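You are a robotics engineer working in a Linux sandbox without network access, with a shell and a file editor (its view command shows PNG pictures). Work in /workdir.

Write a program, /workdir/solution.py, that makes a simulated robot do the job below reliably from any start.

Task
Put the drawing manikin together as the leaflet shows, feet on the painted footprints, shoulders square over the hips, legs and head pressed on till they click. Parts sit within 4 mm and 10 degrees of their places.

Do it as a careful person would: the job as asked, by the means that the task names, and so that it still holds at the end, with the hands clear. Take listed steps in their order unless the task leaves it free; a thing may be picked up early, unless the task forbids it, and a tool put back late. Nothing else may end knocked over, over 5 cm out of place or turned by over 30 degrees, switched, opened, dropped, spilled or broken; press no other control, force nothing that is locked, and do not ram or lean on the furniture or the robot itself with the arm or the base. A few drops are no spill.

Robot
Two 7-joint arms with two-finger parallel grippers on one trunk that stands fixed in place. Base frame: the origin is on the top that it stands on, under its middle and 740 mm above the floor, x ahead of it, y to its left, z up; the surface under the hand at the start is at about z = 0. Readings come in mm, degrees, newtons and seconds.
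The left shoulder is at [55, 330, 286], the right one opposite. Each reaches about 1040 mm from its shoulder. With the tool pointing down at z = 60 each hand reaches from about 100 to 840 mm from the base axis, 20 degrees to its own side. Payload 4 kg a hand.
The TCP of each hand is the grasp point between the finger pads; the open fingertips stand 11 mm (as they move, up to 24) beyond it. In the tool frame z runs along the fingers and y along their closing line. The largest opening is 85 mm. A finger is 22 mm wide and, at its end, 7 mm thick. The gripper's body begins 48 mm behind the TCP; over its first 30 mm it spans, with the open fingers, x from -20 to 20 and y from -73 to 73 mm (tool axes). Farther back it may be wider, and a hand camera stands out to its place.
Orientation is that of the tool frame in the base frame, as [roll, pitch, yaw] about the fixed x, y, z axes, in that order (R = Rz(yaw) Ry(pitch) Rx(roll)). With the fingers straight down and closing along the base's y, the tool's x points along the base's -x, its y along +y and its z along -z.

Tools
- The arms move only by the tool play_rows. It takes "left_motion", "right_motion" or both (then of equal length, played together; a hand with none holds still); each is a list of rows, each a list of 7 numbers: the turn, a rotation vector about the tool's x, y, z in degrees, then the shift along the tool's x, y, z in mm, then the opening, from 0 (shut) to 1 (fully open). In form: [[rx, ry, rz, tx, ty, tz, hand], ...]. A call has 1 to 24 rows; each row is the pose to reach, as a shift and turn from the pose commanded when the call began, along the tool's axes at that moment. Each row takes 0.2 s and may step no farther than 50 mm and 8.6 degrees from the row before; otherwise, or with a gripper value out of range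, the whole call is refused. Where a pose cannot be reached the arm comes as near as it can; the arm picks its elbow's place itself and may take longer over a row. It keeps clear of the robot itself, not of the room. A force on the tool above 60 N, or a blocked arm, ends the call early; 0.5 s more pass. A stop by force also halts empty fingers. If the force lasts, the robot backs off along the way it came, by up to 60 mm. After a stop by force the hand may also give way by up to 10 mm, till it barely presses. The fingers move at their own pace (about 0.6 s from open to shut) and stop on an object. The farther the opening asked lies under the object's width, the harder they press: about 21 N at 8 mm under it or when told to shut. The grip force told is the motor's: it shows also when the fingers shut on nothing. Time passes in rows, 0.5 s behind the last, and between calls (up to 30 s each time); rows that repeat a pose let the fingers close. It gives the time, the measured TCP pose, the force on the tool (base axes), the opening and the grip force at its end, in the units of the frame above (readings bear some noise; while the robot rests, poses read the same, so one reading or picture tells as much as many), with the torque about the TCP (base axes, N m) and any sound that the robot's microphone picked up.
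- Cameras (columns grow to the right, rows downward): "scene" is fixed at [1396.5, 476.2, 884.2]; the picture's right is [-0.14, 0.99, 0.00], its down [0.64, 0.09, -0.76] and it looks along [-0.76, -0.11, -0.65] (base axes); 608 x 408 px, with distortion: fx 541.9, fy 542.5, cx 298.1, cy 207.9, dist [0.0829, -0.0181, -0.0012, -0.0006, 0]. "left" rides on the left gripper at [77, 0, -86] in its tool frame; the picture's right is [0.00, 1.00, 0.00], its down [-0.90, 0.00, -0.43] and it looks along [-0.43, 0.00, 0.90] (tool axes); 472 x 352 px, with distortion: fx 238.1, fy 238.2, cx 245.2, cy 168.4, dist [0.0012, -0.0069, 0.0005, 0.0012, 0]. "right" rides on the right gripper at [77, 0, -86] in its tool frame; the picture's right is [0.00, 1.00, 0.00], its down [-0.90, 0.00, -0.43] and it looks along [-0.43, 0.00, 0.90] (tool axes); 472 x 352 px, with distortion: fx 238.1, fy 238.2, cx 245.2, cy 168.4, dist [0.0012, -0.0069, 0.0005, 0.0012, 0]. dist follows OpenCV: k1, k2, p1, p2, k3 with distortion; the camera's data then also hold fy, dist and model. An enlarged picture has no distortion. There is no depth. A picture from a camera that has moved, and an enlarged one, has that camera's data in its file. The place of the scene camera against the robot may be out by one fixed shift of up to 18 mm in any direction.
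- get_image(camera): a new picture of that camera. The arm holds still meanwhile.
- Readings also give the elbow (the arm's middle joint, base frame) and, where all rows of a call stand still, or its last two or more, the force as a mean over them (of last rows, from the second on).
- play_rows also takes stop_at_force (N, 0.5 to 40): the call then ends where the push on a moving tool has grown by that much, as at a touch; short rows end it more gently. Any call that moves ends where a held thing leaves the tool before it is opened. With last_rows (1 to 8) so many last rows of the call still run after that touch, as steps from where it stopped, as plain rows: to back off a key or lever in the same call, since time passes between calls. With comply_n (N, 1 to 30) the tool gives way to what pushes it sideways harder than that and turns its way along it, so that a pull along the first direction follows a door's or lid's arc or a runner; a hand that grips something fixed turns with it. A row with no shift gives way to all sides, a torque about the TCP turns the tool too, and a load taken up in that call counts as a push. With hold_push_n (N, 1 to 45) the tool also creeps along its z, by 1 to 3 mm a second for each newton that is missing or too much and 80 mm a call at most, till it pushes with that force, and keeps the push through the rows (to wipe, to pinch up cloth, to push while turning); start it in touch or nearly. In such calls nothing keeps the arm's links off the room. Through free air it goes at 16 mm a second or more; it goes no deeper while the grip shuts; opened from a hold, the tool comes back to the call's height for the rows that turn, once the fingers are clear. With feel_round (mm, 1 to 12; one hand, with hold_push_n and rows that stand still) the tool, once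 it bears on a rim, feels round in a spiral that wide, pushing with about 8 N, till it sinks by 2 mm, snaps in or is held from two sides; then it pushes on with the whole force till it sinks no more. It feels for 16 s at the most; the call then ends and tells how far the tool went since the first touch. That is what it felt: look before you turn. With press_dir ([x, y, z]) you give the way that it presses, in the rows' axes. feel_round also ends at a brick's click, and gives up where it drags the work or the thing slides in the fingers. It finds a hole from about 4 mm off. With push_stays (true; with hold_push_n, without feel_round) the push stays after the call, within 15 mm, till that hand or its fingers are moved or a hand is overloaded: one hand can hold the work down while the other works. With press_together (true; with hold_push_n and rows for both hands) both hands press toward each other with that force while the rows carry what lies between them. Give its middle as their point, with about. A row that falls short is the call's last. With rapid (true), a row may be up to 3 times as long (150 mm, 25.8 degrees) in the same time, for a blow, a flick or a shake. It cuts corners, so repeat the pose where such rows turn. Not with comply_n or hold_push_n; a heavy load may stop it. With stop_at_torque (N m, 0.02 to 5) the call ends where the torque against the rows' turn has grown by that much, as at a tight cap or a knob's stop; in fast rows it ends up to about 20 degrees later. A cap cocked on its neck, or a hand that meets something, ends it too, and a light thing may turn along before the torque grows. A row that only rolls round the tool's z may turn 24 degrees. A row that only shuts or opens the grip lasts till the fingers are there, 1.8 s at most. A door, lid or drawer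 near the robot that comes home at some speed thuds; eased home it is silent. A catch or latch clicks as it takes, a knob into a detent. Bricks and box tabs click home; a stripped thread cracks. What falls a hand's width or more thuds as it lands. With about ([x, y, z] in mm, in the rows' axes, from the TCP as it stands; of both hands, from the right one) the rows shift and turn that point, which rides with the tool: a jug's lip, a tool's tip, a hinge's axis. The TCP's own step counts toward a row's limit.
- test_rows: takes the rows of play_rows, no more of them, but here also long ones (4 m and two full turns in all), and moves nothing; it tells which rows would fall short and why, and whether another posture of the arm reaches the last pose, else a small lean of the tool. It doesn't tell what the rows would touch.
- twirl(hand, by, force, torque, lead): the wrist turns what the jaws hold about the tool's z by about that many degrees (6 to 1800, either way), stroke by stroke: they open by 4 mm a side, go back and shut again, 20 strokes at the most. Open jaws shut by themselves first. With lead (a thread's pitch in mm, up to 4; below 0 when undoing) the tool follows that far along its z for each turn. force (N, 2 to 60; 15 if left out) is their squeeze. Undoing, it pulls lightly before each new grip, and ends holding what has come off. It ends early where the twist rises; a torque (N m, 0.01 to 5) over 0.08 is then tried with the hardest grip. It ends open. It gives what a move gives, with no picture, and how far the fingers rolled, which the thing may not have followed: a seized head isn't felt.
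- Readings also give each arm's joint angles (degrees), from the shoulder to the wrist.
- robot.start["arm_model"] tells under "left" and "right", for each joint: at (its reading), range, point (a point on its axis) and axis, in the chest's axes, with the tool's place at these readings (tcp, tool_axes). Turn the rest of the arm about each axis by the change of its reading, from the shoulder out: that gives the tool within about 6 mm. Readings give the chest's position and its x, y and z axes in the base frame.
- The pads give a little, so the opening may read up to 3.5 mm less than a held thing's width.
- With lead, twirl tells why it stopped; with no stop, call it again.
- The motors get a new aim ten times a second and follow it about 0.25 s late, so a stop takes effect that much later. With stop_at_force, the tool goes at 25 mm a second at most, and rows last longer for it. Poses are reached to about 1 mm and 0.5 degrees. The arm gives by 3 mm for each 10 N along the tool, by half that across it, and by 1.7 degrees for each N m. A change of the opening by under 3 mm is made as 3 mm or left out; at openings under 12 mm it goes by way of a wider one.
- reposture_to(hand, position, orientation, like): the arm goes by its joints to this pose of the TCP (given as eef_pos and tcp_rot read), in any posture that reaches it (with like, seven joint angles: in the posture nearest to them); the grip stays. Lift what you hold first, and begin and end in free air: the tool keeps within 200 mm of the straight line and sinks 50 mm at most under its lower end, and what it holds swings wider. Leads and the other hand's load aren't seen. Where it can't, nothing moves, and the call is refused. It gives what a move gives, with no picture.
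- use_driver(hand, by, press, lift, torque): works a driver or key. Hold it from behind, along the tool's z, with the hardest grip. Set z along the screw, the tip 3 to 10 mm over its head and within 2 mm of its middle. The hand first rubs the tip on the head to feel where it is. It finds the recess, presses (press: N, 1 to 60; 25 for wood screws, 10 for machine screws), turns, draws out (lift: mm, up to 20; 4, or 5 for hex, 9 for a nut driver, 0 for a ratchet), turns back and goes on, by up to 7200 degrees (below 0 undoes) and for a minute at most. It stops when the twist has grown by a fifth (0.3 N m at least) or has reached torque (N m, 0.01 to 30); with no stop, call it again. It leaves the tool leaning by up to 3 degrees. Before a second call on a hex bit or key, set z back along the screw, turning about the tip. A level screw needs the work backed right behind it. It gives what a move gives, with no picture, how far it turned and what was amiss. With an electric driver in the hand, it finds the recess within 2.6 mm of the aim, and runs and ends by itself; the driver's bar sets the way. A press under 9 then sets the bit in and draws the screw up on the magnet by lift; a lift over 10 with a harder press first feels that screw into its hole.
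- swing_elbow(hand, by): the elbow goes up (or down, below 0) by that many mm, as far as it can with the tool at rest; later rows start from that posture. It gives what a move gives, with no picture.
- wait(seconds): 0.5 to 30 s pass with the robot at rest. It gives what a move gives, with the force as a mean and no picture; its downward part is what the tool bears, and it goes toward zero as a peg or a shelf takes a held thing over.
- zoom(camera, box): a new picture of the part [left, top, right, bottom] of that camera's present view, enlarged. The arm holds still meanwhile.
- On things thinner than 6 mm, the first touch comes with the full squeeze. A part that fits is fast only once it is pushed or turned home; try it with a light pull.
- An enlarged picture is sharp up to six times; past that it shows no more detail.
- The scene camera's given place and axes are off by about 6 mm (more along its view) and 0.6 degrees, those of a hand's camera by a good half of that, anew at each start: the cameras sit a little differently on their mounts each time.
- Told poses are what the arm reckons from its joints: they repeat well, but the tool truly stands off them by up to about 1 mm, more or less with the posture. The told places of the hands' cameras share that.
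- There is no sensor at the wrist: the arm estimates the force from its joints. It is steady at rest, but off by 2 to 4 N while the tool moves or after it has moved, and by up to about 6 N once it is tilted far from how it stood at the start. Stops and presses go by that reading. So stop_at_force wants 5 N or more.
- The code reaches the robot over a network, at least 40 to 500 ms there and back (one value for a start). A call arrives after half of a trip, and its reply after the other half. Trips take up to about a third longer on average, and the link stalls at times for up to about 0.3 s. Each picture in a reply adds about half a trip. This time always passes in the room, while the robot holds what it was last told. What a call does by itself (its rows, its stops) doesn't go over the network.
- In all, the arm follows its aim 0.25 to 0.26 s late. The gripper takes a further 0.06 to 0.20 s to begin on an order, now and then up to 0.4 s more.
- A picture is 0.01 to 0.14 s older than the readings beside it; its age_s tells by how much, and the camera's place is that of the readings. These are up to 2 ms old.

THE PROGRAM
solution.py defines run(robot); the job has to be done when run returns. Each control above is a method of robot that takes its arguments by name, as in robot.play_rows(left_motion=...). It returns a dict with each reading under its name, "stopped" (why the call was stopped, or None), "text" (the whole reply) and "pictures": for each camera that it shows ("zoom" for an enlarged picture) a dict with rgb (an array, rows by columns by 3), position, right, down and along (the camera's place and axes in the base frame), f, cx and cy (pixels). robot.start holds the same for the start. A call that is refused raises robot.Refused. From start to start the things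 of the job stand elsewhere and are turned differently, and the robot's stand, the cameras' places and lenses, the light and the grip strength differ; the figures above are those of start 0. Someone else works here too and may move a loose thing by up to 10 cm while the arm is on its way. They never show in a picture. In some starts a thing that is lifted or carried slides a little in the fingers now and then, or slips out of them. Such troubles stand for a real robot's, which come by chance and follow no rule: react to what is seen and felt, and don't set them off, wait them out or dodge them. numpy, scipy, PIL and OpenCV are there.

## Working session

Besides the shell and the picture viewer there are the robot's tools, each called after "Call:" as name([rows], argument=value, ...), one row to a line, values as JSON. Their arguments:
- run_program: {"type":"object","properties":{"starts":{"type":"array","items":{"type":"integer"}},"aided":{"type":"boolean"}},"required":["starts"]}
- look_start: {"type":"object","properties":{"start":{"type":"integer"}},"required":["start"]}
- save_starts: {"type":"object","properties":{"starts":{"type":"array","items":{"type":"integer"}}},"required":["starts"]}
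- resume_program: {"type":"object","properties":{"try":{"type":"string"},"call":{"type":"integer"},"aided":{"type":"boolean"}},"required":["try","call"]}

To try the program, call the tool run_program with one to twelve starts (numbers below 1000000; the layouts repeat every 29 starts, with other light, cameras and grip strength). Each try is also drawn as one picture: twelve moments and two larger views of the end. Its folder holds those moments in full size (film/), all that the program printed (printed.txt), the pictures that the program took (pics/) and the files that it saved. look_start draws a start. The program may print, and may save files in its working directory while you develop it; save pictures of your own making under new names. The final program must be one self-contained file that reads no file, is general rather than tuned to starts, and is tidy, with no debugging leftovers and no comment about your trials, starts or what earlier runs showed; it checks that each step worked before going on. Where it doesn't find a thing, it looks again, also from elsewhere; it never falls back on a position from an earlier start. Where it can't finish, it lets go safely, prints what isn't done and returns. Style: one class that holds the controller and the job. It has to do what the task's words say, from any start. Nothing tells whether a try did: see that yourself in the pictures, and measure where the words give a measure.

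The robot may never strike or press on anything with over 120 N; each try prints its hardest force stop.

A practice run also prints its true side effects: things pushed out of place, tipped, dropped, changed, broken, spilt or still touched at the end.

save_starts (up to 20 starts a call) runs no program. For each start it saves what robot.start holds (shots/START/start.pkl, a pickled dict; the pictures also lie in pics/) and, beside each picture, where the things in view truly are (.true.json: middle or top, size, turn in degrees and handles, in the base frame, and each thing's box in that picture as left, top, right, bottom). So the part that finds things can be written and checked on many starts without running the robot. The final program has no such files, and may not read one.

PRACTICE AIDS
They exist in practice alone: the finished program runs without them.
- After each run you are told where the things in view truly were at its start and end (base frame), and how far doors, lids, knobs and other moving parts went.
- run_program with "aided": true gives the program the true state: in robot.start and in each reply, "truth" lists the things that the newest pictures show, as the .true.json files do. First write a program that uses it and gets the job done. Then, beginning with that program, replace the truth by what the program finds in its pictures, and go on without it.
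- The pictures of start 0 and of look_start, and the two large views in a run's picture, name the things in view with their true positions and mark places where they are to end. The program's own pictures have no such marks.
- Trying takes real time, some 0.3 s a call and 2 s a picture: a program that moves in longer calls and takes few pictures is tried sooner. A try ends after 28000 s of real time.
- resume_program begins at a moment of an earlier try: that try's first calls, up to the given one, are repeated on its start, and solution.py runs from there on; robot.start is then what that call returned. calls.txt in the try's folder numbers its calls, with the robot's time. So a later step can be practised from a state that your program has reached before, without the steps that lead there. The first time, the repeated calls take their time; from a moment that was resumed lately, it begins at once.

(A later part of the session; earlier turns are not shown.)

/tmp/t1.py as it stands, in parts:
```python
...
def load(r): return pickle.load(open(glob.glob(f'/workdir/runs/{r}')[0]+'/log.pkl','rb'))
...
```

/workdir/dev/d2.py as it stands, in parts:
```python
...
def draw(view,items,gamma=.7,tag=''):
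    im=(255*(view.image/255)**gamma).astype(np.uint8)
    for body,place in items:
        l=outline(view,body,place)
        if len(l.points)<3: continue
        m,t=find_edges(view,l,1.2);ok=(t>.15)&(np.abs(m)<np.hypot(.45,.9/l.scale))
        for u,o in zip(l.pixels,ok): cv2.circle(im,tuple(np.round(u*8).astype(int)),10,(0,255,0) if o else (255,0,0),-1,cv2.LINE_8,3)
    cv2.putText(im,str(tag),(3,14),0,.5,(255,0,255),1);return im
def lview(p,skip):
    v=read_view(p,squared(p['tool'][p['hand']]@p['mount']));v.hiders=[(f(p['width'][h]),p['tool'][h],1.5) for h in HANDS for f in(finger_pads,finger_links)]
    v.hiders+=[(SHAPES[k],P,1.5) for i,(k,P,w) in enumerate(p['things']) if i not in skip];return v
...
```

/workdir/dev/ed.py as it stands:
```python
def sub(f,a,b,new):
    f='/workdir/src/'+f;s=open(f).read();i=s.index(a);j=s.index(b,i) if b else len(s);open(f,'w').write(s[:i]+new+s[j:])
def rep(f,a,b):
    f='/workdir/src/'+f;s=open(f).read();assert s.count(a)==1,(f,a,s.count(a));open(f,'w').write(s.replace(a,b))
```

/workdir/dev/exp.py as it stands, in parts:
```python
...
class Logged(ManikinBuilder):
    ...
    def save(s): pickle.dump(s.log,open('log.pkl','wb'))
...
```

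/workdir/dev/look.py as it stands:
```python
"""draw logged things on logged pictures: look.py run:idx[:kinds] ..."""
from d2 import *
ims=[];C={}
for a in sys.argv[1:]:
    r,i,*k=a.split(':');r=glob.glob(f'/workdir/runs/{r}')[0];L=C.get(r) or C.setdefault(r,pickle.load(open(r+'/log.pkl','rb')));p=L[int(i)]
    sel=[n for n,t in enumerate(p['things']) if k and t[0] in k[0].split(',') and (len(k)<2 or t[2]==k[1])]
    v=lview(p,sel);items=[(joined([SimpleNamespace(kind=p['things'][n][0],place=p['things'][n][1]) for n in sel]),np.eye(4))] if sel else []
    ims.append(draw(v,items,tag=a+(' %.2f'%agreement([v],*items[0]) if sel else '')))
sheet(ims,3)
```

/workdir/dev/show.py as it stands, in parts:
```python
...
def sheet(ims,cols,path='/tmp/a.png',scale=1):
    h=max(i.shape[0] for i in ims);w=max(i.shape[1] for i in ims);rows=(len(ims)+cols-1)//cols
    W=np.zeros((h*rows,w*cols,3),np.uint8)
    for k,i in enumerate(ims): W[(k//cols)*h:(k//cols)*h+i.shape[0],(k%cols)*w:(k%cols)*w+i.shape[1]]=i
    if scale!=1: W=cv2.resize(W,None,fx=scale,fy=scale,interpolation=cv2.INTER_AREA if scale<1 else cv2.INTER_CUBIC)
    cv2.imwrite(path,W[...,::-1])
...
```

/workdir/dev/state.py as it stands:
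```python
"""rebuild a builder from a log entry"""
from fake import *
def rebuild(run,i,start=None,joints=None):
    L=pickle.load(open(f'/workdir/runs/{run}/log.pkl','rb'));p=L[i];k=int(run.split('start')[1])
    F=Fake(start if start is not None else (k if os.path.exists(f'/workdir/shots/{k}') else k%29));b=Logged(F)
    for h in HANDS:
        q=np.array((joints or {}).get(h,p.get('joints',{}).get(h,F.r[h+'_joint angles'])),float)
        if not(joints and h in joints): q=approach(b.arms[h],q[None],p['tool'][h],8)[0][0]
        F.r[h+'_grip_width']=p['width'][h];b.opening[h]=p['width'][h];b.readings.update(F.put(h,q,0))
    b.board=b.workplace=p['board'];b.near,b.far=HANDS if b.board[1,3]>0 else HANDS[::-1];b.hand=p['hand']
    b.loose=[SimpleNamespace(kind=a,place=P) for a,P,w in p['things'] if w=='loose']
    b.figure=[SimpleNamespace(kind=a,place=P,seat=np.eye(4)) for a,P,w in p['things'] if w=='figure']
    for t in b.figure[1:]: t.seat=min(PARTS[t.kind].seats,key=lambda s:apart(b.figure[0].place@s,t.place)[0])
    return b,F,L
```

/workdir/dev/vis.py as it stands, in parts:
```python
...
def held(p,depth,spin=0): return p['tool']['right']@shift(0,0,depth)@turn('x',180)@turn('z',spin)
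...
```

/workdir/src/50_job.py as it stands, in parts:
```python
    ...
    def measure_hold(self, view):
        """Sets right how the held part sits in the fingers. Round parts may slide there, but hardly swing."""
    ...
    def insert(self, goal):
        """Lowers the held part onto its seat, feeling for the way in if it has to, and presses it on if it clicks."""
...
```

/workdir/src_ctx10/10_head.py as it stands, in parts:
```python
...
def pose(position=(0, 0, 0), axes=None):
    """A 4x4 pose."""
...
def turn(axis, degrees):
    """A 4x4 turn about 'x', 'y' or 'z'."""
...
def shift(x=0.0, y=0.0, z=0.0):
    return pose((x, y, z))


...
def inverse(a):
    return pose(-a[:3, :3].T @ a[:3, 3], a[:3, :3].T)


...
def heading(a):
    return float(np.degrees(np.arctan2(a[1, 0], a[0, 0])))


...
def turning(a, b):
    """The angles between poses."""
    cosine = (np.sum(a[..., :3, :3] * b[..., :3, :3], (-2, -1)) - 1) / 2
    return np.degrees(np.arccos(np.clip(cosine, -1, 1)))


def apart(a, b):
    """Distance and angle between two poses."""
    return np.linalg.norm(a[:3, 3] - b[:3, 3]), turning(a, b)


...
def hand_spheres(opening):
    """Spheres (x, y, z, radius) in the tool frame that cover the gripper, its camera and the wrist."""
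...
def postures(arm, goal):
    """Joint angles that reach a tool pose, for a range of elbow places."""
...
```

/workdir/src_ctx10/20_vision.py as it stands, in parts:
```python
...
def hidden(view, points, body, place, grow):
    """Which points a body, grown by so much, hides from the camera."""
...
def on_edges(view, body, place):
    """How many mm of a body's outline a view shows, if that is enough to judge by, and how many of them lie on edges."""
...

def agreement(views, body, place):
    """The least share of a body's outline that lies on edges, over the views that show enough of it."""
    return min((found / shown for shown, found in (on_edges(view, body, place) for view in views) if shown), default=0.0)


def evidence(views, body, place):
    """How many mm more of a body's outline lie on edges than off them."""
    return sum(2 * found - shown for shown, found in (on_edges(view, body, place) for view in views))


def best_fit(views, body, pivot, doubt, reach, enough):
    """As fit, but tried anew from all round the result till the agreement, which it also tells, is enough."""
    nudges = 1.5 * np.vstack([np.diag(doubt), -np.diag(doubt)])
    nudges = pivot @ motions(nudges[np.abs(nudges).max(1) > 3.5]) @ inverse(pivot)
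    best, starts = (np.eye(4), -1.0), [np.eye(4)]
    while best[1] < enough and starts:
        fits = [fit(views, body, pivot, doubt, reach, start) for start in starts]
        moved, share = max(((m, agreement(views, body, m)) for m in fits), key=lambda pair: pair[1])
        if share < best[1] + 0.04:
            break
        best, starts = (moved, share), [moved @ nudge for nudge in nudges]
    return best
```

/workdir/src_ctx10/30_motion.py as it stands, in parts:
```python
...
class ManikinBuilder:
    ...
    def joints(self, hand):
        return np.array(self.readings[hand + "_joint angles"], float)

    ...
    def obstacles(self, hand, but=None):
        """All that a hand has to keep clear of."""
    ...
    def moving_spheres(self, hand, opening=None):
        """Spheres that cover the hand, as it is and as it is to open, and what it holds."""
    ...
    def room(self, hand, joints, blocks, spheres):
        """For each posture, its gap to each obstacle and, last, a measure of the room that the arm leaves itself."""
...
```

```bash
cd /workdir/dev; python3 look.py '033*195:76:arm:held' '033*195:78:arm:held' '033*195:79:arm:held' '033*202:81:arm:held' '033*202:83:arm:held' '033*195:75:arm:loose'; grep -h "measure_hold.*arm" ../runs/03[123]*/detail.txt | sed 's/.*arm..//' | tr -s ' ' | tr '\n' ';' | cut -c1-3800
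```

```text
 [-0.6 -0. -0.1] [ 1. 1.7 -2.7] 0.86; [ 0.2 0. -0.2] [-0.1 -0.1 -0.2] 0.63; [ 0.1 0. -0.1] [-0. 0.6 -0.1] 0.64; [ 0.3 0. -0.3] [-0. 0.6 -0.1] 0.63; [ 1. -0.1 0.3] [ 0.1 -0.4 -1.3] 0.56; [ 0.9 -0.1 0.3] [ 0.1 -0.3 -1.4] 0.57; [ 1.1 -0.1 0.1] [ 0. -0.2 16.9] 0.81; [ 0.2 0.1 -0.2] [-0. -0.2 0.3] 0.8; [-2.6 -0. -0.3] [-0.2 -1. 8.9] 0.69; [-1.2 0.1 -0.3] [-0.2 -1.8 7.8] 0.78; [ 0.2 -0. -0.2] [-0.1 0.1 0.4] 0.77; [-0.1 0.2 0.4] [ 0.5 0.5 -1.6] 0.87; [ 0. 0. -0.1] [-0.1 0.5 -5. ] 0.67; [ 0. 0. -0.1] [-0.2 0.6 -4.8] 0.64; [-0. -0. 0.] [-0.3 0.6 -5.5] 0.64; [0.4 0.1 0.5] [-0.1 5. 0.1] 0.52; [0.8 0.1 0.1] [-0.1 0.2 -8. ] 0.58; [0.5 0. 0.5] [-0.2 0.3 -7.1] 0.56; [-0.3 -0.1 0.4] [-0. 0.3 0.2] 0.41; [ 0.2 0.2 -0.2] [-0.4 -4.3 -8.4] 0.55; [-0.1 -0. 2. ] [ 0.8 -35.9 -9.7] 0.69; [ 0.2 -0. 0.5] [-0.4 0.8 2.9] 0.83; [ 0.2 -0. -0.1] [-0.1 0.2 -0. ] 0.59; [ 0.4 -0. -0.4] [ 0.4 -2.4 -0.1] 0.68; [ 0.4 -0. -0.5] [-0.2 0.3 -0.2] 0.61; [ 0.4 -0. -0.2] [0.3 0. 0.7] 0.6; [ 0.4 -0. -0.2] [0.3 0.1 0.7] 0.61; [ 0.6 -0. -0.5] [0.3 0. 0.7] 0.61; [-0. -0. -0.] [0. 0.2 0.3] 0.63; [ 0. -0. -0.] [ 0. 0.3 -0.5] 0.69; [-0. 0. -0.] [0. 0.2 0.4] 0.64; [-0. -0. -0.1] [ 1.1 -3.2 1.7] 0.84; [ 0.4 -0. -0.4] [ 0. -0.1 -0.8] 0.79; [-0.2 -0.1 -0.1] [ 0.3 0.9 -0.8] 0.83; [ 0.2 -0.1 -0.3] [ 0. 0.2 -0.2] 0.57; [ 0.3 -0.1 -0.4] [ 0. 0.2 -0.3] 0.57; [ 0.6 -0.1 -0.9] [ 0. 0. -0.4] 0.59; [ 0.2 -0.2 0.2] [ 0.1 -0.1 -0.2] 0.85; [-0.1 0. -0.1] [ 0.1 0.5 -0. ] 0.59; [ 0.1 -0. -0.4] [0. 0.3 6.7] 0.67; [ 0.3 0. -0.7] [0.1 0.1 7.5] 0.66; [ 0.1 -0.1 0.1] [ 0. -0.4 -0.5] 0.79; [ 0.2 -0. -0.2] [-0. -0.3 -0.2] 0.77; [ 0.2 -0.1 0.5] [-0.1 0. -0.4] 0.84; [-0.1 -0.1 0.1] [-0.2 0.6 2.1] 0.62; [ 0. -0.1 0.1] [ 0.2 -1.9 2.1] 0.71; [-0.1 -0.1 0.1] [-0.2 0.6 2.2] 0.61; [-0.8 0. 0.4] [-0.1 0. 0.4] 0.79; [ 0.1 -0.1 -0.2] [ 0.3 0.2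 -1.5] 0.7; [ 0.1 -0.1 -0.2] [ 0.3 0.3 -1.6] 0.72; [ 0.2 -0.1 -0.3] [ 0.3 0.2 -1.7] 0.7; [-0.7 -0. 0.4] [ 0.1 -0. 0.3] 0.85; [ 0.2 -0. -0.2] [0.1 0.2 0.1] 0.6; [ 0.1 -0. -0.1] [0.1 0.6 0.1] 0.64; [ 0.4 -0. -0.5] [0.1 0.4 0.1] 0.63; [-0.2 0. -0.3] [0.5 2.4 1.6] 0.83; [ 0.3 0. -0.4] [0. 0.4 0.4] 0.73; [-0.5 -0.1 0. ] [-0.3 0.2 -0.1] 0.82; [ 0.3 0. -0.4] [0.1 0.3 0.1] 0.64; [ 0.2 0. -0.3] [0.1 0.6 0.1] 0.65; [ 0.7 0. -0.8] [0.1 0.4 0.2] 0.66; [-0. -0. -0.1] [ 0.6 -0.4 0.1] 0.79; [ 0.4 0. -0.3] [ 0.1 -0.6 -0.8] 0.83; [-0.2 -0.1 0.3] [-0.1 0.1 -0.5] 0.85; [ 0.1 -0. -0.1] [-0.2 0.4 0.1] 0.63; [ 0. -0. -0.] [-0.2 0.5 0.2] 0.66; [ 0.4 -0. -0.6] [-0.2 0.4 0.4] 0.66; [0.1 0.1 0.1] [-0. -0.5 -1.8] 0.82; [ 0.1 0. -0. ] [ 0. 0.3 -0.1] 0.83; [0.1 0. 0.2] [-0.7 0.7 2.6] 0.83; [ 0.2 0. -0.2] [-0. 0.1 -0.2] 0.6; [ 0.1 0. -0.2] [-0.1 0.4 -0.2] 0.62; [ 0.6 0. -0.8] [-0.1 0.2 -0.2] 0.64; [ 0.4 0.1 -0.1] [ 0.2 0.4 -0.4] 0.63; [ 0.3 0.1 -0. ] [ 0.3 0.6 -0.4] 0.64; [-1.5 0.1 1.2] [ 0.3 -35.5 -0.2] 0.86; [ 1.3 0.1 -0.9] [-0.2 0.9 0.5] 0.84; [-2.4 0.1 -0.3] [ 0.1 -1.3 0.7] 0.69; [-0.7 0.1 0.4] [ 0.1 -2.6 1.7] 0.79; [ 0.1 0. -0.1] [-0. -0.5 0.2] 0.75; [ 0.2 -0.1 -0.2] [-0. 0.3 -0.9] 0.66; [ 0.2 -0.1 -0.2] [-0. 0.3 -0.9] 0.66; [ 1.2 -0.1 -1.5] [ -0.5 -15.9 -0.8] 0.87; [ 0.2 0. -0.3] [-0. -0.2 -0.6] 0.87; [-0.1 0. 0.4] [-0.2 -0.2 -0.1] 0.76; [ 0.1 -0. -0.1] [-0. -0.3 -0. ] 0.79; [-0.3 0.1 0.1] [-0.1 0.5 0.4] 0.81; [ 0.3 0. -0.3] [ 0.1 0.5 -1.7] 0.68; [ 0.4 -0. -0.5] [ 0.3 0.3 -1.6] 0.65; [ 0.9 -0. -1. ] [ 0.3 0.1 -1.7] 0.65; [-0.5 -0. 0.4] [ 0. 0.1 -0.6] 0.85; [ 0.1 -0. -0. ] [-0. 0.5 -0.3] 0.59; [ 0. -0. 0.] [-0. 0.7 -0.3] 0.6; [-0. -0. 0.] [-0.1 0.7 -0.3] 0.59; [-0.1 0.5 0.2] [-0.1 0.4 -1.4] 0.77; [-0.2 0. 0.3] [ 0. -0.3 -1.6] 0.75; [-0.5 0.2 0.2] [-0.5 0.5 2.1] 0.76; [ 0.1 0.1 -0. ] [ 0.1 -0.5 -0.3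] 0.63; [0. 0.1 0. ] [-0.1 0.7 -0.4] 0.68; [ 0.1 0. -0.1] [-0.1 0.6 -0.4] 0.68; [0.3 0.2 0.1] [ 0.2 0.2 -0.9] 0.83; [ 0.3 -0. -0.2] [ 0. -0.4 0.1] 0.79; [-0.2 0.1 0.4] [-0.6 0.8 2.2] 0.82; [-0. 0. 0.1] [ 0.2 -
```

View /tmp/a.png

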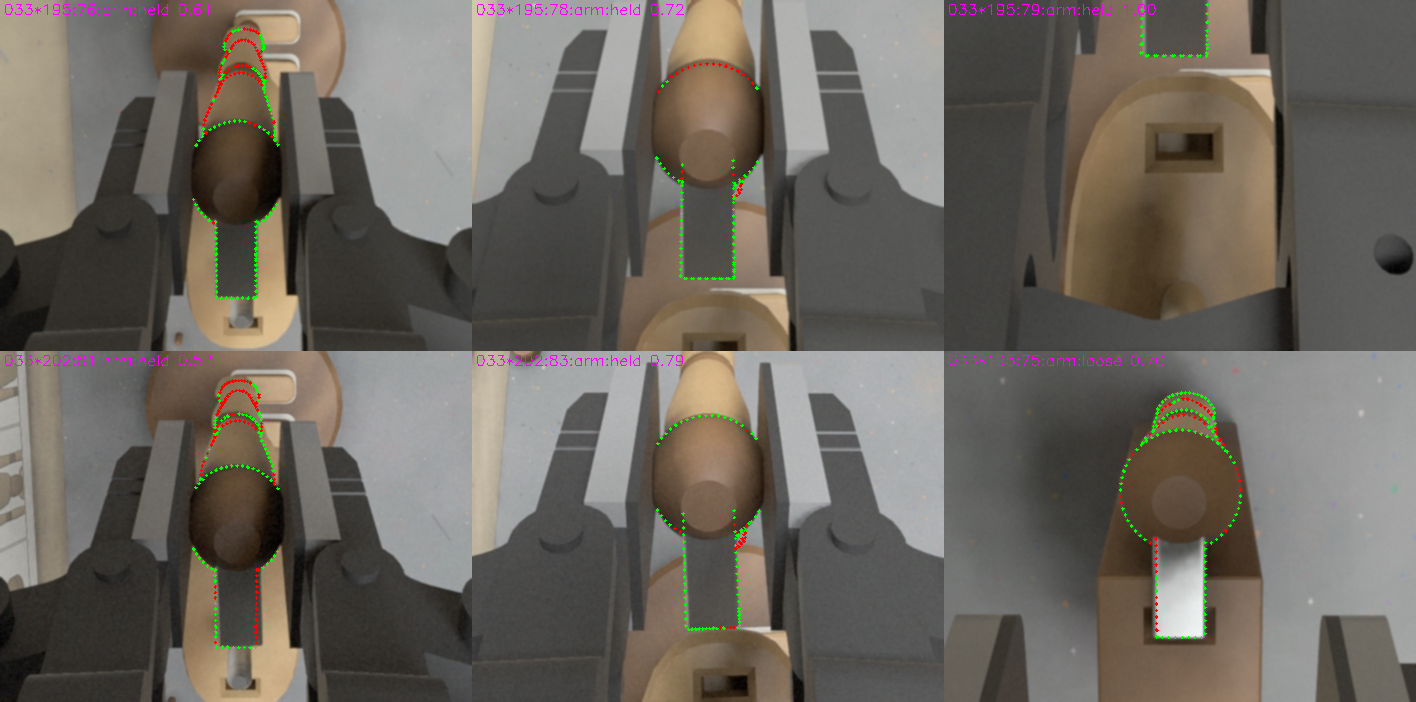

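```bash
cd /workdir/dev; python3 - <<'E'
from ed import *
sub('20_vision.py','def agreement(','def evidence(','''def agreement(views, body, place, expected=None):
    """The least share of a body's outline that lies on edges, over the views that show enough of it.

    Outline that a view was expected to show, in mm, counts as missed where it is hidden."""
    shown, found = np.array([on_edges(view, body, place) for view in views]).T
    shown = shown if expected is None else np.maximum(shown, expected)
    return min(found[shown > 0] / shown[shown > 0], default=0.0)


''')
rep('20_vision.py',"""    best, starts = (np.eye(4), -1.0), [np.eye(4)]
""","""    best, starts = (np.eye(4), -1.0), [np.eye(4)]
    expected = [0.85 * on_edges(view, body, np.eye(4))[0] for view in views]
""")
rep('20_vision.py',"agreement(views, body, m))","agreement(views, body, m, expected))")
E
cat > /tmp/t23.py <<'E'
import sys;sys.path.insert(0,'/workdir/dev')
from d2 import *
import d2,fake,exp
ims=[];n=0
class B(ManikinBuilder):
    def __init__(s): pass
    def tool(s,h): return s.T
for r in sorted(glob.glob('/workdir/runs/0*/log.pkl')):
    try: L=pickle.load(open(r,'rb'))
    except Exception: continue
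    if r.split('/')[-2]<'016': continue
    done=set()
    for i,p in enumerate(L):
        h=[t for t in p['things'] if t[2]=='held']
        if not h or p['tag']!='look_at' or i+1>=len(L) or L[i+1]['tag']!='bring_over' or h[0][0] not in sys.argv[1].split(','): continue
        k,P,_=h[0];b=B();b.T=p['tool'][p['hand']];b.hand=p['hand']
        b.loose=[SimpleNamespace(kind=a,place=Q) for a,Q,w in p['things'] if w!='held'];b.figure=[]
        # site: nearest to the TCP
        site=min((shift(x,0,z) for x,z,*_ in PARTS[k].sites),key=lambda s:apart(P@s,b.T)[0])
        b.held=SimpleNamespace(kind=k,place=P.copy(),site=site);v=lview(p,range(99))
        try: b.measure_hold(v);Q=b.held.place
        except RuntimeError: Q=None
        old=[t for t in L[i+1]['things'] if t[2]=='held'][0][1]
        f=lambda Q:None if Q is None else Rotation.from_matrix((inverse(b.T)@Q@inverse(P)@b.T)[:3,:3]).as_rotvec(degrees=True).round(1)
        n+=1
        if Q is None or turning(Q,P)>6 or turning(old,P)>6 or turning(old,Q)>2:
            print(r.split('/')[-2],i,k,'old',f(old),'new',f(Q),flush=True)
            if Q is not None and (turning(Q,P)>6 or turning(old,Q)>4): ims.append(draw(v,[(SHAPES[k],Q)],tag=f"{r.split('/')[-2]} {i}"))
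print(n);sheet(ims[:12],4)
E
OMP_NUM_THREADS=1 python3 /tmp/t23.py arm,leg,hips,chest
```

```text
016_start153 86 arm old [-1.1 -8.2 -1.5] new [-1.1 -7.9 -1.2]
016_start158 49 leg old [-0.2 -0.3  9.8] new [-0.2 -0.3  9.8]
016_start158 127 arm old [ 0.1 -0.1 -0.5] new [ -0.    0.  -16.4]
016_start158 129 arm old [ -0.2   0.5 -15.3] new [-0.1  0.2 -0.1]
016_start161 29 leg old [ 0.4  0.3 -8.8] new [ 0.4  0.3 -8.8]
016_start165 114 arm old [0.1 0.5 1.7] new [ 0.3 -3.5  2.3]
016_start165 116 arm old [-0.  -3.5  1.2] new [-0.2  0.1  0.9]
025_start176 67 leg old [ 1.3  4.3 -1.2] new None
025_start176 80 leg old [-0.6 -0.8 10.3] new [-0.6 -0.8 10.3]
025_start176 122 arm old [ -0.  -36.4  -4.1] new None
025_start176 124 arm old [ 0.8 -6.9 -6.1] new [ 2.4 -7.1 -9.1]
025_start182 87 arm old [-1.  28.1  1. ] new [-1.1 30.7  0.6]
031_start174 94 arm old [ 0.  -0.2 16.9] new [ 0.  -0.2 16.9]
032_start178 102 arm old [-0.2 -1.8  7.8] new [-0.2 -1.8  7.8]
032_start179 96 arm old [  0.8 -35.9  -9.7] new [-0.4 -4.3 -8.4]
033_start195 76 arm old [  0.3 -35.5  -0.2] new [ 0.2  0.4 -0.4]
033_start196 82 arm old [ -0.5 -15.9  -0.8] new [-0.   0.3 -0.9]
033_start202 81 arm old [ -0.2 -34.   -2.9] new [ 0.7  0.7 -0.1]
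349
```

View /tmp/a.png

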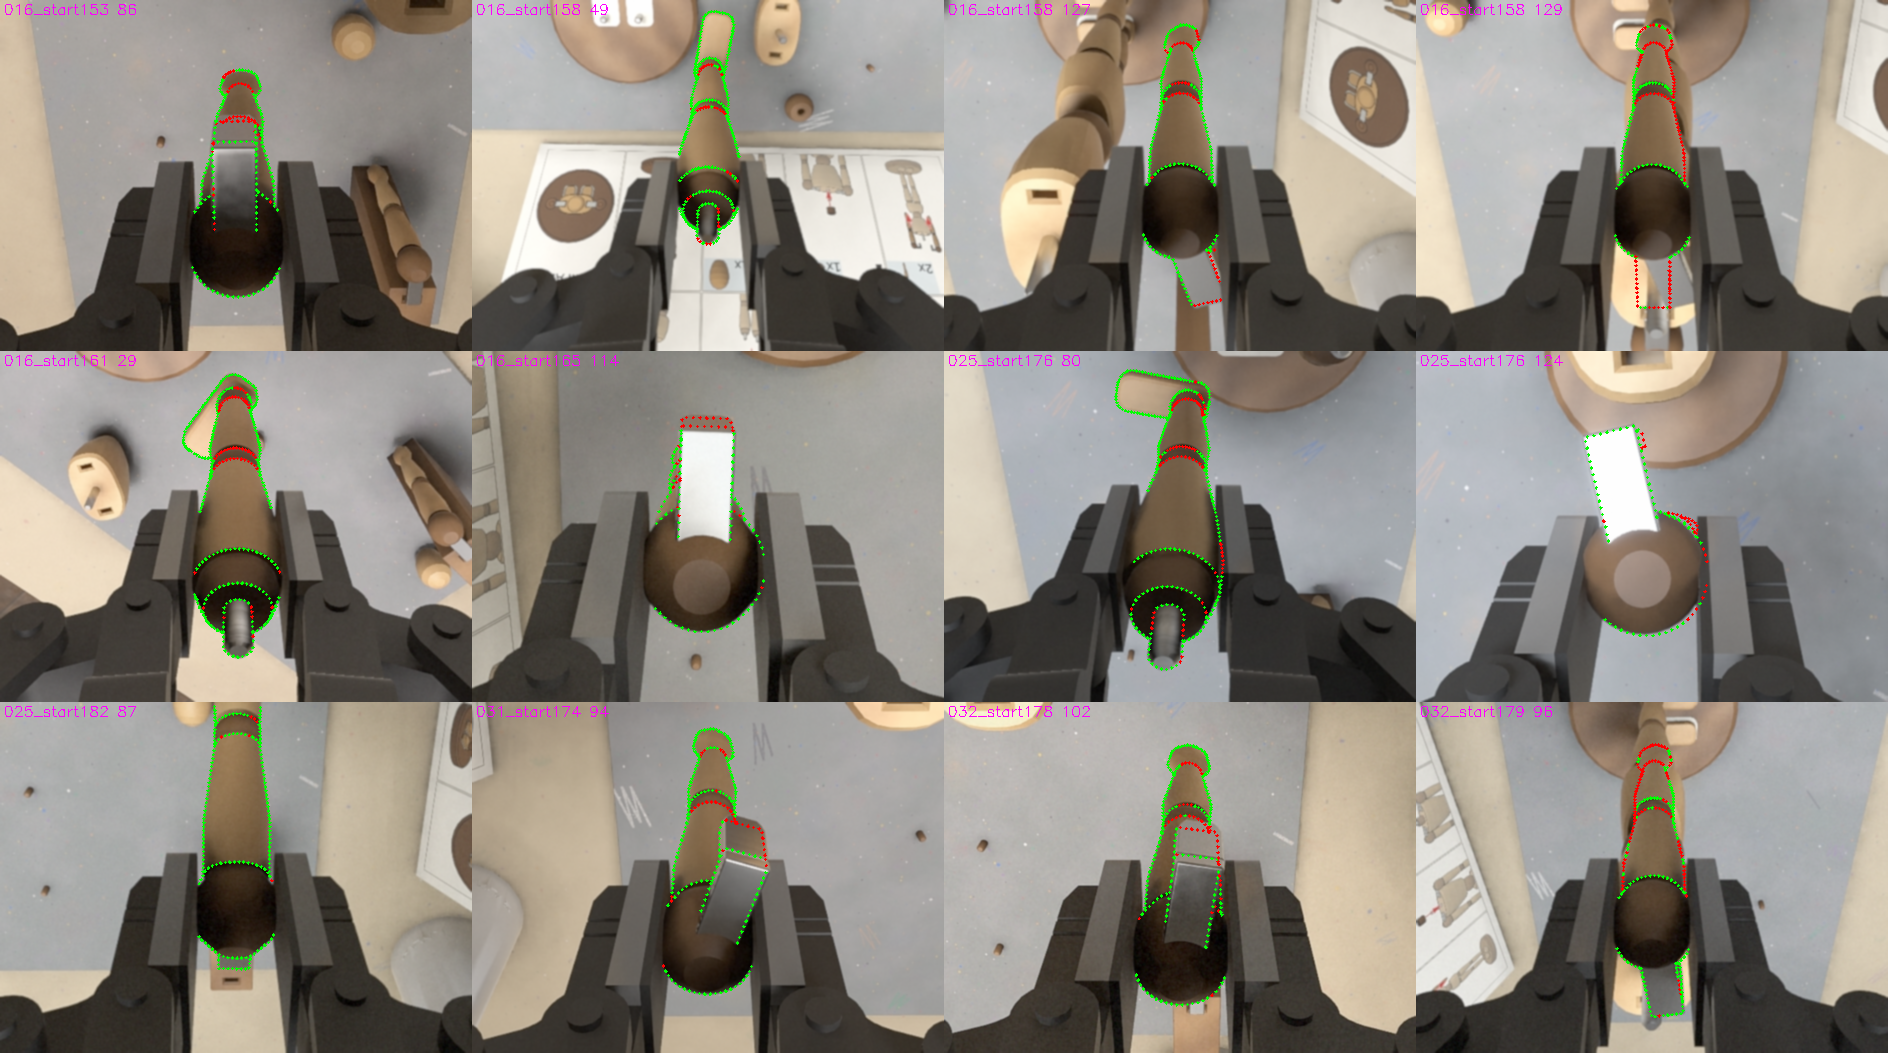

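```bash
cd /workdir/dev; python3 - <<'E'
from ed import *
sub('20_vision.py','def agreement(','def evidence(','''def agreement(views, body, place, expected=0.0):
    """The least share of a body's outline that lies on edges, over the views that show enough of it.

    Of outline that the views were expected to show, in mm, but that is hidden, a third counts as found."""
    shown, found = np.array([on_edges(view, body, place) for view in views]).T
    whole = np.maximum(shown, expected)
    return min((found + (whole - shown) / 3)[shown > 0] / whole[shown > 0], default=0.0)


''')
rep('20_vision.py',"[0.85 * on_edges(view","[on_edges(view")
E
OMP_NUM_THREADS=1 python3 /tmp/t23.py arm,leg,hips,chest,ball,neck,head; cd ..; cat runs/033_start198/detail.txt | cut -c1-200 | head -40
```

```text
016_start153 86 arm old [-1.1 -8.2 -1.5] new [-1.1 -7.9 -1.2]
016_start153 105 neck old [  0.  -32.1   0.1] new [ 0.  -1.7  0.1]
016_start153 107 neck old [ 0.  -6.1 -0.2] new [ 0.  -1.5  0.6]
016_start158 49 leg old [-0.2 -0.3  9.8] new [-0.2 -0.3  9.8]
016_start158 127 arm old [ 0.1 -0.1 -0.5] new [ -0.    0.  -16.4]
016_start158 129 arm old [ -0.2   0.5 -15.3] new [-0.1  0.2 -0.1]
016_start161 29 leg old [ 0.4  0.3 -8.8] new [ 0.4  0.3 -8.8]
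016_start165 114 arm old [0.1 0.5 1.7] new [ 0.3 -3.5  2.3]
016_start165 116 arm old [-0.  -3.5  1.2] new [-0.2  0.1  0.9]
025_start176 67 leg old [ 1.3  4.3 -1.2] new None
025_start176 80 leg old [-0.6 -0.8 10.3] new [-0.6 -0.8 10.3]
025_start176 122 arm old [ -0.  -36.4  -4.1] new None
025_start176 124 arm old [ 0.8 -6.9 -6.1] new [ 2.4 -7.1 -9.1]
025_start182 87 arm old [-1.  28.1  1. ] new [-1.1 30.7  0.6]
031_start174 94 arm old [ 0.  -0.2 16.9] new [ 0.  -0.2 16.9]
032_start178 102 arm old [-0.2 -1.8  7.8] new [-0.2 -1.   8.9]
032_start179 96 arm old [  0.8 -35.9  -9.7] new [-0.4 -4.3 -8.4]
033_start195 76 arm old [  0.3 -35.5  -0.2] new [ 0.2  0.4 -0.4]
033_start196 82 arm old [ -0.5 -15.9  -0.8] new [-0.   0.3 -0.9]
033_start202 81 arm old [ -0.2 -34.   -2.9] new [ 0.7  0.7 -0.1]
498
  16.9 play l 6  [ 289.  -162.2  302.9] q [ 63  33  -4  61   2  86 144] F [-1.  -0.6  0.2] w 85.1 0.1 
       fit fit_board 4 ['board', 'plinth', 'rack', 'arm', 'arm'] [-7.3  1.4 -0. ] [0.  0.  0.3] 0.92
       fit fit_board 6 ['board', 'plinth', 'rack', 'arm', 'arm'] [-0.3 -0.8 -0.1] [0. 0. 0.] 0.86
       identify 8 [92. 58. 20.] [] -> ('chest', array([103.9,  53.8,  36.2]), [-0.0, 0.0, 1.0], 1.9) 23.9
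       identify 9 [368. -30.  20.] [] -> ('head', array([366.1, -28.7,  29.8]), [-0.0, -0.0, 1.0], 1.95) 15.6
       identify 10 [  89. -147.   20.] [] -> ('ball', array([  88.4, -147.1,   19.9]), [-0.0, -0.0, 1.0], 1.79) 15.5
       identify 11 [318. 114.  20.] [] -> ('neck', array([317.9, 114.3,  16.1]), [0.0, 0.0, 1.0], 1.78) 11.4
  44.7 play l 20  [347.   71.8 315.1] q [65 11 29 93 -6 77 17] F [-0.3 -1.5  1.3] w 85.1 0.0 
  49.4 play l 19  [399.3 280.4 327.1] q [ 57   6  55  99  -5  78 -92] F [ 0.3 -0.8  0.5] w 85.1 0.1 
  51.3 play r 1  [ 301.3 -346.4  298.9] q [ 93 -35  57 117  29  85 136] F [-0.6 -0.5  0. ] w 19.9 0.0 
  72.9 repo r 0  [ 475.5 -480.1  269.6] q [ 93 -31  92 108  37  56 167] F [-0.6  2.1  0.5] w 19.9 0.0 
  74.1 play r 2  [ 475.5 -480.5  269.8] q [ 93 -32  91 108  38  57 166] F [-0.7  1.8 -1.1] w 19.9 0.0 
  76.0 play r 2  [ 475.5 -480.5  269.8] q [ 93 -32  91 108  38  57 166] F [-0.6  1.6 -1.1] w 85.1 0.1 
       fit fit_board 14 ['board', 'plinth', 'rack', 'arm', 'arm'] [ 1.1  1.9 -0. ] [ 0.  -0.   0.9] 0.94
       fit fit_board 15 ['board', 'plinth', 'rack', 'arm', 'arm'] [-0.  -0.7 -0.3] [ 0.  -0.  -0.2] 0.93
       identify 17 [-456.  113.   20.] [] -> ('leg', array([-371.6,  122.7,   77.6]), [-0.0, -0.0, 1.0], 1.76) 18.5
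       identify 18 [-332. -154.   20.] [] -> ('hips', array([-328. , -149.2,   26.4]), [-0.0, 0.0, 1.0], 1.88) 20.8
       identify 19 [-259. -193.   20.] [] -> ('leg', array([-261. , -246.1,   10.2]), [-1.0, -0.0, 0.01], 1.69) 17.2
       identify 20 [-829.   68.   20.] [] -> None 8.6
===== grip leg 2 None 4.5
===== grip leg 2 None 30.0
===== grip leg 96 ('cost', 285, 'width', 22.7, 'at', array([-18.9,   5.1, 110. ]), 'z', array([ 1. , -0.3, -0. ]), 'y', array([0.3, 1. , 0. ]), 'tilt', 15) 4.0
Trying again: the arm finds no way there.
===== grip leg 2 None 0.8
===== grip leg 2 None 42.2
===== grip leg 96 None 14.0
===== grip leg 96 None 34.4
Trying again: the hand has no room to take the leg.
===== grip leg 2 None 1.0
===== grip leg 2 ('cost', 189, 'width', 22.7, 'at', array([  1.2,   4.4, 117.9]), 'z', array([-0.1, -0.5, -0.9]), 'y', array([ 1. , -0.3,  0. ]), 'tilt', 30) 17.9
Trying again: the arm finds no way there.
===== grip leg 2 None 2.1
===== grip leg 2 None 27.4
===== grip leg 96 ('cost', 288, 'width', 22.7, 'at', array([-18.9,   5.1, 110. ]), 'z', array([ 1. , -0.3, -0. ]), 'y', array([-0.3, -1. ,  0. ]), 'tilt', 15) 5.0
Trying again: the arm finds no way there.
===== grip leg 2 None 0.4
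===== grip leg 2 None 16.4
===== grip leg 96 None 6.7
===== grip leg 96 None 47.7
Trying again: the hand has no room to take the leg.
```

```bash
cd /workdir; python3 - <<'E'
from PIL import Image
im=Image.open('runs/033_start198/film.png');im.crop((0,400,1280,1000)).save('/tmp/b.png')
E
```

```text
(no output)
```

View /tmp/b.png

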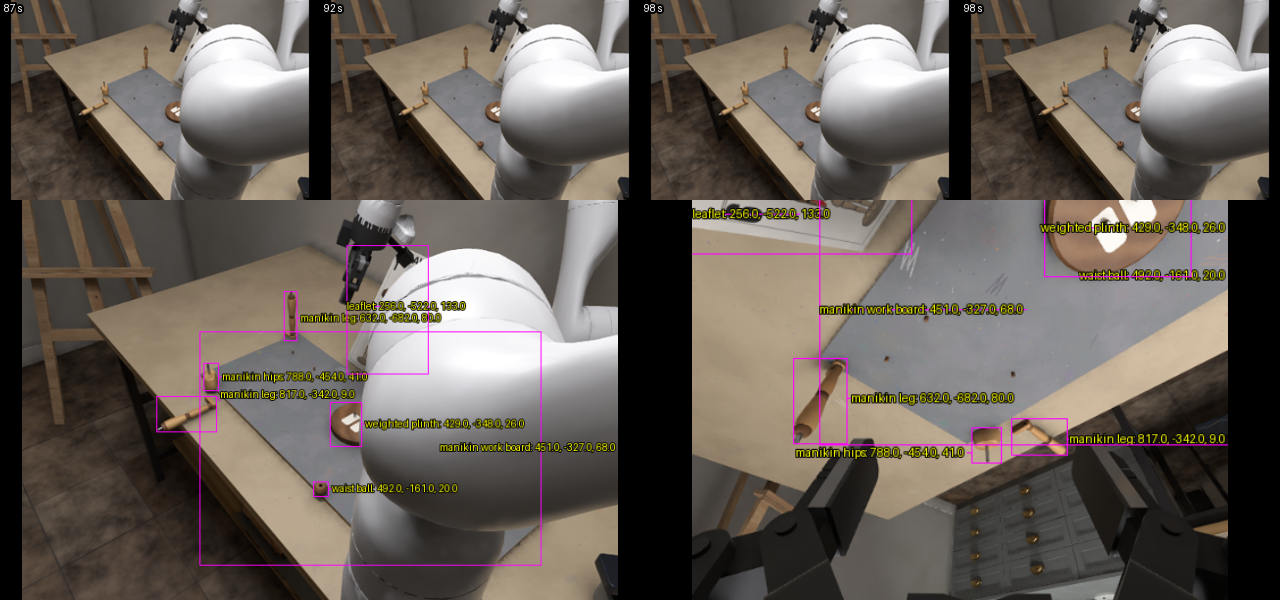

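```bash
cd /workdir/dev; sed -n 95,354p ../src/10_head.py | grep -vE '^\s*$' | sed -n 40,215p
```

```text
    for i, b in enumerate(blocks):
        near = box_distance(middles, b) - spread < far
        spheres, sets = near[:len(radii)], near[len(radii):]
        if spheres.any() and sets.any():
            result[sets, i] = np.minimum((box_distance(points[sets][:, spheres], b) - radii[spheres]).min(1), far)
    return result
def box_distance(points, b):
    out = np.abs((points - b.place[:3, 3]) @ b.place[:3, :3]) - b.half
    return corner_distance(corner_distance(out[..., 0], out[..., 1]) - b.corner, out[..., 2])
def corner_distance(a, b):
    return np.hypot(np.maximum(a, 0), np.maximum(b, 0)) + np.minimum(np.maximum(a, b), 0)
def segment_distance(points, start, ends):
    """Distances of sets of points (n, k, 3) from the lines that run from one start to each of some ends (n, 3)."""
    points, lines = points - start, (ends - start)[:, None]
    share = np.clip((points * lines).sum(2) / (lines * lines).sum(2), 0, 1)
    return np.linalg.norm(points - share[..., None] * lines, axis=2)
def carry(poses, points):
    """Points (k, 3) as each of some poses (n, 4, 4) places them: (n, k, 3)."""
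    return points @ poses[:, :3, :3].transpose(0, 2, 1) + poses[:, None, :3, 3]
# ---------------------------------------------------------------- the robot's build
CAMERA_MOUNT = shift(77, 0, -86) @ turn("y", -25.5) @ turn("z", 90)
UPPER_ARM, FOREARM, WRIST_TO_TCP = 420.8, 314.4, 309.5
def fingertip(opening):
    """How far the fingertips stand beyond the TCP."""
    return np.sqrt(57.15 ** 2 - (opening / 2 - 5.6) ** 2) - 32.75
def hand_spheres(opening):
    """Spheres (x, y, z, radius) in the tool frame that cover the gripper, its camera and the wrist."""
    tip, side = fingertip(opening), opening / 2
    spheres = [(0, 0, -z, 43) for z in (90, 120, 150, 185, 220, 255)]
    spheres += [(55, 0, -112, 14), (84, 0, -97, 24), (-43, 0, -90, 23), (-43, 0, -110, 23)]
    for s in (-1, 1):
        spheres += [(x, s * (side + 3.6), tip - z, 3.6) for x in (-7.4, 7.4) for z in (5, 11, 18, 26, 34)]
        spheres += [(x, s * (side + 3.6), tip - 3.6, 3.6) for x in (-6, 0, 6)]
        spheres += [(0, s * (side + 7.5), tip - z, 7.5) for z in (13, 22, 31)]
        spheres += [(x, s * (side + 15), tip - 47, 12) for x in (-8, 8)]
        spheres += [(0, s * (side + 65) / 2, (tip - 112) / 2, 19), (0, s * 54, -70, 21), (0, s * 18, -67, 22),
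                    (62, s * 26, -156, 28)]
    return np.array(spheres, float)
def jaws(width, play):
    """Spheres that cover the hand both on a part and opened round it."""
    return np.vstack([hand_spheres(width), hand_spheres(width + play)])
def hand_gap(tools, spheres, blocks):
    """For each tool pose, the least gap between the hand and some obstacles."""
    return gaps(carry(tools, spheres[:, :3]), spheres[:, 3], blocks, 5.0).min(1)
def euler_zyz(axes, flipped):
    """Angles of the turns about z, y and z that give each of these matrices."""
    first = np.arctan2(axes[:, 1, 2], axes[:, 0, 2]) + flipped * np.pi
    second = np.arccos(np.clip(axes[:, 2, 2], -1, 1)) * (1 - 2 * flipped)
    third = np.arctan2(axes[:, 2, 1], -axes[:, 2, 0]) + flipped * np.pi
    return wrap(np.degrees(np.stack([first, second, third], 1)))
def read_arm(model, chest, joints):
    """The arm's joint axes and tool pose with all joints at zero, in the base frame.
    The second joint is kept to the side that it is on: the shelf leaves the upper arm no room to pass the upright."""
    moved, points, axes = chest, [], []
    for point, axis, reading in zip(model["point"], unit(model["axis"]), model["at"]):
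        points.append(apply(moved, point))
        axes.append(moved[:3, :3] @ axis)
        back = Rotation.from_rotvec(-axis * np.radians(reading)).as_matrix()
        moved = moved @ pose(point - back @ point, back)
    axes = np.array(axes)
    cross = np.array([np.cross(np.eye(3), axis) for axis in axes])
    tool = moved @ pose(model["tcp"], Rotation.from_matrix(np.array(model["tool_axes"]).T).as_matrix())
    limits = np.array(model["range"], float)
    limits[1, int(joints[1] < 0)] = 0
    return SimpleNamespace(points=np.array(points), axes=axes, cross=cross, tool=tool,
                           signs=np.sign(axes.sum(1)), limits=limits,
                           shoulder=np.array([*points[0][:2], points[1][2]]))
def forward(arm, joints):
    """Joint points (n, 7, 3), joint axes (n, 7, 3) and tool poses (n, 4, 4) for joint angles (n, 7)."""
    count, radians = len(joints), np.radians(joints)
    turned, moved = np.tile(np.eye(3), (count, 1, 1)), np.zeros((count, 3))
    points, axes = np.empty((count, 7, 3)), np.empty((count, 7, 3))
    for i in range(7):
        points[:, i], axes[:, i] = turned @ arm.points[i] + moved, turned @ arm.axes[i]
        a = radians[:, i, None, None]
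        turned = turned @ (np.eye(3) + np.sin(a) * arm.cross[i] + (1 - np.cos(a)) * (arm.cross[i] @ arm.cross[i]))
        moved = points[:, i] - turned @ arm.points[i]
    tools = np.tile(np.eye(4), (count, 1, 1))
    tools[:, :3, :3], tools[:, :3, 3] = turned @ arm.tool[:3, :3], turned @ arm.tool[:3, 3] + moved
    return points, axes, tools
def approach(arm, joints, goal, rounds=3):
    """Least joint motion toward a tool pose, as the arm itself does it; also tells the miss."""
    for i in range(rounds + 1):
        points, axes, tools = forward(arm, joints)
        spin = Rotation.from_matrix(goal[..., :3, :3] @ tools[:, :3, :3].transpose(0, 2, 1)).as_rotvec()
        miss = np.hstack([goal[..., :3, 3] - tools[:, :3, 3], 300 * spin])
        if i == rounds:
            return joints, np.linalg.norm(miss, axis=1)
        jacobian = np.concatenate([np.cross(axes, tools[:, None, :3, 3] - points), 300 * axes], 2)
        square = jacobian.transpose(0, 2, 1) @ jacobian + 25 * np.eye(6)
        joints = joints + np.degrees(jacobian @ np.linalg.solve(square, miss[..., None]))[..., 0]
def within_reach(arm, tools):
    """Whether the wrist can get to where these tool poses need it."""
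    reach = np.linalg.norm(tools[..., :3, 3] - WRIST_TO_TCP * tools[..., :3, 2] - arm.shoulder, axis=-1)
    return (reach > 250) & (reach < UPPER_ARM + FOREARM - 12)
def postures(arm, goal):
    """Joint angles that reach a tool pose, for a range of elbow places."""
    if not within_reach(arm, goal):
        return np.empty((0, 7))
    way = goal[:3, 3] - WRIST_TO_TCP * goal[:3, 2] - arm.shoulder
    reach = np.linalg.norm(way)
    along = way / reach
    above = unit(UP - along * along[2])
    swivel = np.radians(np.arange(-75, 76, 12.5))[:, None]
    foot = (UPPER_ARM ** 2 - FOREARM ** 2 + reach ** 2) / (2 * reach)
    outward = np.cos(swivel) * above + np.sin(swivel) * np.cross(along, above)
    elbow = foot * along + np.sqrt(UPPER_ARM ** 2 - foot ** 2) * outward
    upper, lower = unit(elbow), unit(way - elbow)
    hinge = unit(np.cross(upper, lower))
    upper_axes, lower_axes = (np.stack([np.cross(hinge, z), hinge, z], 2) for z in (upper, lower))
    bend = np.degrees(np.arccos((upper * lower).sum(1)))[:, None]
    wrist = lower_axes.transpose(0, 2, 1) @ goal[:3, :3] @ arm.tool[:3, :3].T
    joints = np.vstack([np.hstack([euler_zyz(upper_axes, i), bend, euler_zyz(wrist, j)])
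                        for i in (0, 1) for j in (0, 1)]) * arm.signs
    joints = joints[limit_room(arm, joints) > 0]
    if len(joints):
        joints, miss = approach(arm, joints, goal)
        joints = joints[miss < 1.5]
    return joints
def hanging_postures(arm, random):
    """A spread of postures with the tool pointing about down.
    The first ones fold the arm in an upright plane, so that the elbow fits between the wall and the shelf."""
    side = (1, np.sign(arm.limits[1].sum()), 1, 1, 1, 1, 1)
    folded = np.array([(0, lift, 0, bend, 0, 0, 0) for lift, bend in ((25.5, 123), (23.5, 128), (29, 124))]) * side
    others = random.uniform((-170, 10, -170, 40, 0, 0, -160), (170, 65, 170, 140, 0, 0, 160), (60000, 7)) * side
    for joints in (folded, others):
        _, axes, tools = forward(arm, joints)
        hinge, along = axes[:, 3] * arm.signs[3], tools[:, :3, 2]
        joints[:, 4] = np.degrees(np.arctan2(-hinge[:, 2], -np.cross(hinge, along)[:, 2])) * arm.signs[4]
        joints[:, 5] = np.degrees(np.arccos(-along[:, 2])) * arm.signs[5]
    others[::4, 4:6] = wrap(others[::4, 4:6] * (1, -1) + (180, 0))
    others[::3, 4:6] *= random.uniform(0, 1.2, others[::3, 4:6].shape)
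    folded = [(*joints[:4], twist, joints[5] * share, 0) for joints in folded
              for twist, share in ((0, 1), (0, 0.75), (165, -0.9), (-165, -0.9))]
    joints = np.vstack([swung(np.array(folded)), others])
    return joints[limit_room(arm, joints) > 5]
def swung(joints):
    """Some postures, each with the first joint at many angles."""
    return np.array([(first, *rest) for first in range(-165, 166, 15) for rest in joints[:, 1:]])
def limit_room(arm, joints):
    """How far the nearest joint is from its end."""
    return np.minimum(joints - arm.limits[:, 0], arm.limits[:, 1] - joints).min(-1)
def rough_gap(arm, joints, blocks):
    """For each posture, the least gap between some obstacles and the elbow, the wrist or the hand's middle."""
    points, _, tools = forward(arm, joints)
    middles = np.stack([points[:, 3], points[:, 5], tools[:, :3] @ (20, 0, -110, 1), tools[:, :3, 3]], 1)
    return gaps(middles, np.array([64, 60, 65, 35]), blocks, 10.0).min(1)
def link_spheres(points, axes):
    """Centres and radii of spheres along upper arm and forearm, each of which curves out to its side of the elbow's drum."""
    shoulder, elbow, wrist, hinge = points[:, 1], points[:, 3], points[:, 5], axes[:, 3]
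    centres = [shoulder + (elbow - shoulder) * s + side * axes[:, 1]
               for s, wide in ((0.12, 24), (0.23, 20), (0.34, 15)) for side in (-wide, wide)]
    centres += [shoulder + (elbow - shoulder) * s for s in (0.45, 0.55, 0.66, 0.77, 0.88, 1.0)]
    centres += [elbow + (wrist - elbow) * s for s in (0.17, 0.34, 0.5, 0.67, 0.84, 1.0)]
    radii = [49] * 6 + [56, 53, 55, 57, 58, 49, 56, 53, 48, 46, 48, 50]
    along = axes[:, 2]
    across = np.cross(hinge, along)
    centres += [elbow + s * hinge + 32 * (np.cos(a) * along + np.sin(a) * across)
                for s in (-51, 51) for a in np.arange(8) * np.pi / 4]
    outward = hinge * np.sign(((points[:, 2] - elbow) * hinge).sum(1, keepdims=True))
    centres += [elbow + unit(end - elbow) * back + side * out * outward
                for end, side in ((shoulder, 1), (wrist, -1)) for back, out in ((0, 24), (50, 23), (95, 14))]
    return np.stack(centres, 1), np.array(radii + [16] * 16 + [49] * 6)
```

```bash
cd /workdir/dev; cat > /tmp/t24.py <<'E'
import sys;sys.path.insert(0,'/workdir/dev')
from state import *
b,F,L=rebuild('033_start198',20)
for t in b.loose: t.merit=2
print([(t.kind,(inverse(b.board)@t.place)[:3,3].round().tolist(),round(heading(inverse(b.board)@t.place))) for t in b.loose if t.kind in('leg','leaflet')])
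h=b.near;bl=b.obstacles(h);print(b.joints(h),b.room(h,b.joints(h)[None],bl,b.moving_spheres(h)).min())
leg=[t for t in b.loose if t.kind=='leg' and t.place[2,2]>.9][0];leg.rest=leg.place
bl=b.obstacles(h,but=leg)
for yaw in range(0,360,45):
  for lean in (0,30):
    T=pose(leg.place[:3,3]+(0,0,120))@turn('z',yaw)@turn('y',lean)@turn('x',180)
    q=postures(b.arms[h],T)
    if len(q):
        r=b.room(h,q,bl,hand_spheres(35));ok=r.min(1)>0
        print(yaw,lean,len(q),ok.sum(),[tuple(x) for x in q[ok][:,[0,1,2,3]].round().astype(int).tolist()][::max(1,ok.sum()//4)])
E
OMP_NUM_THREADS=1 python3 /tmp/t24.py
```

```text
[('leaflet', [4.0, 180.0, 0.0], 0), ('leg', [-370.0, 123.0, 9.0], -88), ('leg', [-260.0, -178.0, 10.0], -92)]
[ 92.8 -32.3  90.9 107.9  38.1  56.7 166.4] 1.3500541296551063
0 0 24 0 []
45 0 24 0 []
45 30 23 0 []
90 0 24 0 []
90 30 20 2 [(-171, -73, -98, 68), (-171, -73, -98, 68)]
135 0 22 0 []
135 30 22 2 [(-171, -70, -94, 89), (-171, -70, -94, 89)]
180 0 24 0 []
180 30 21 0 []
225 0 24 0 []
225 30 24 0 []
270 0 24 0 []
315 0 22 0 []
```

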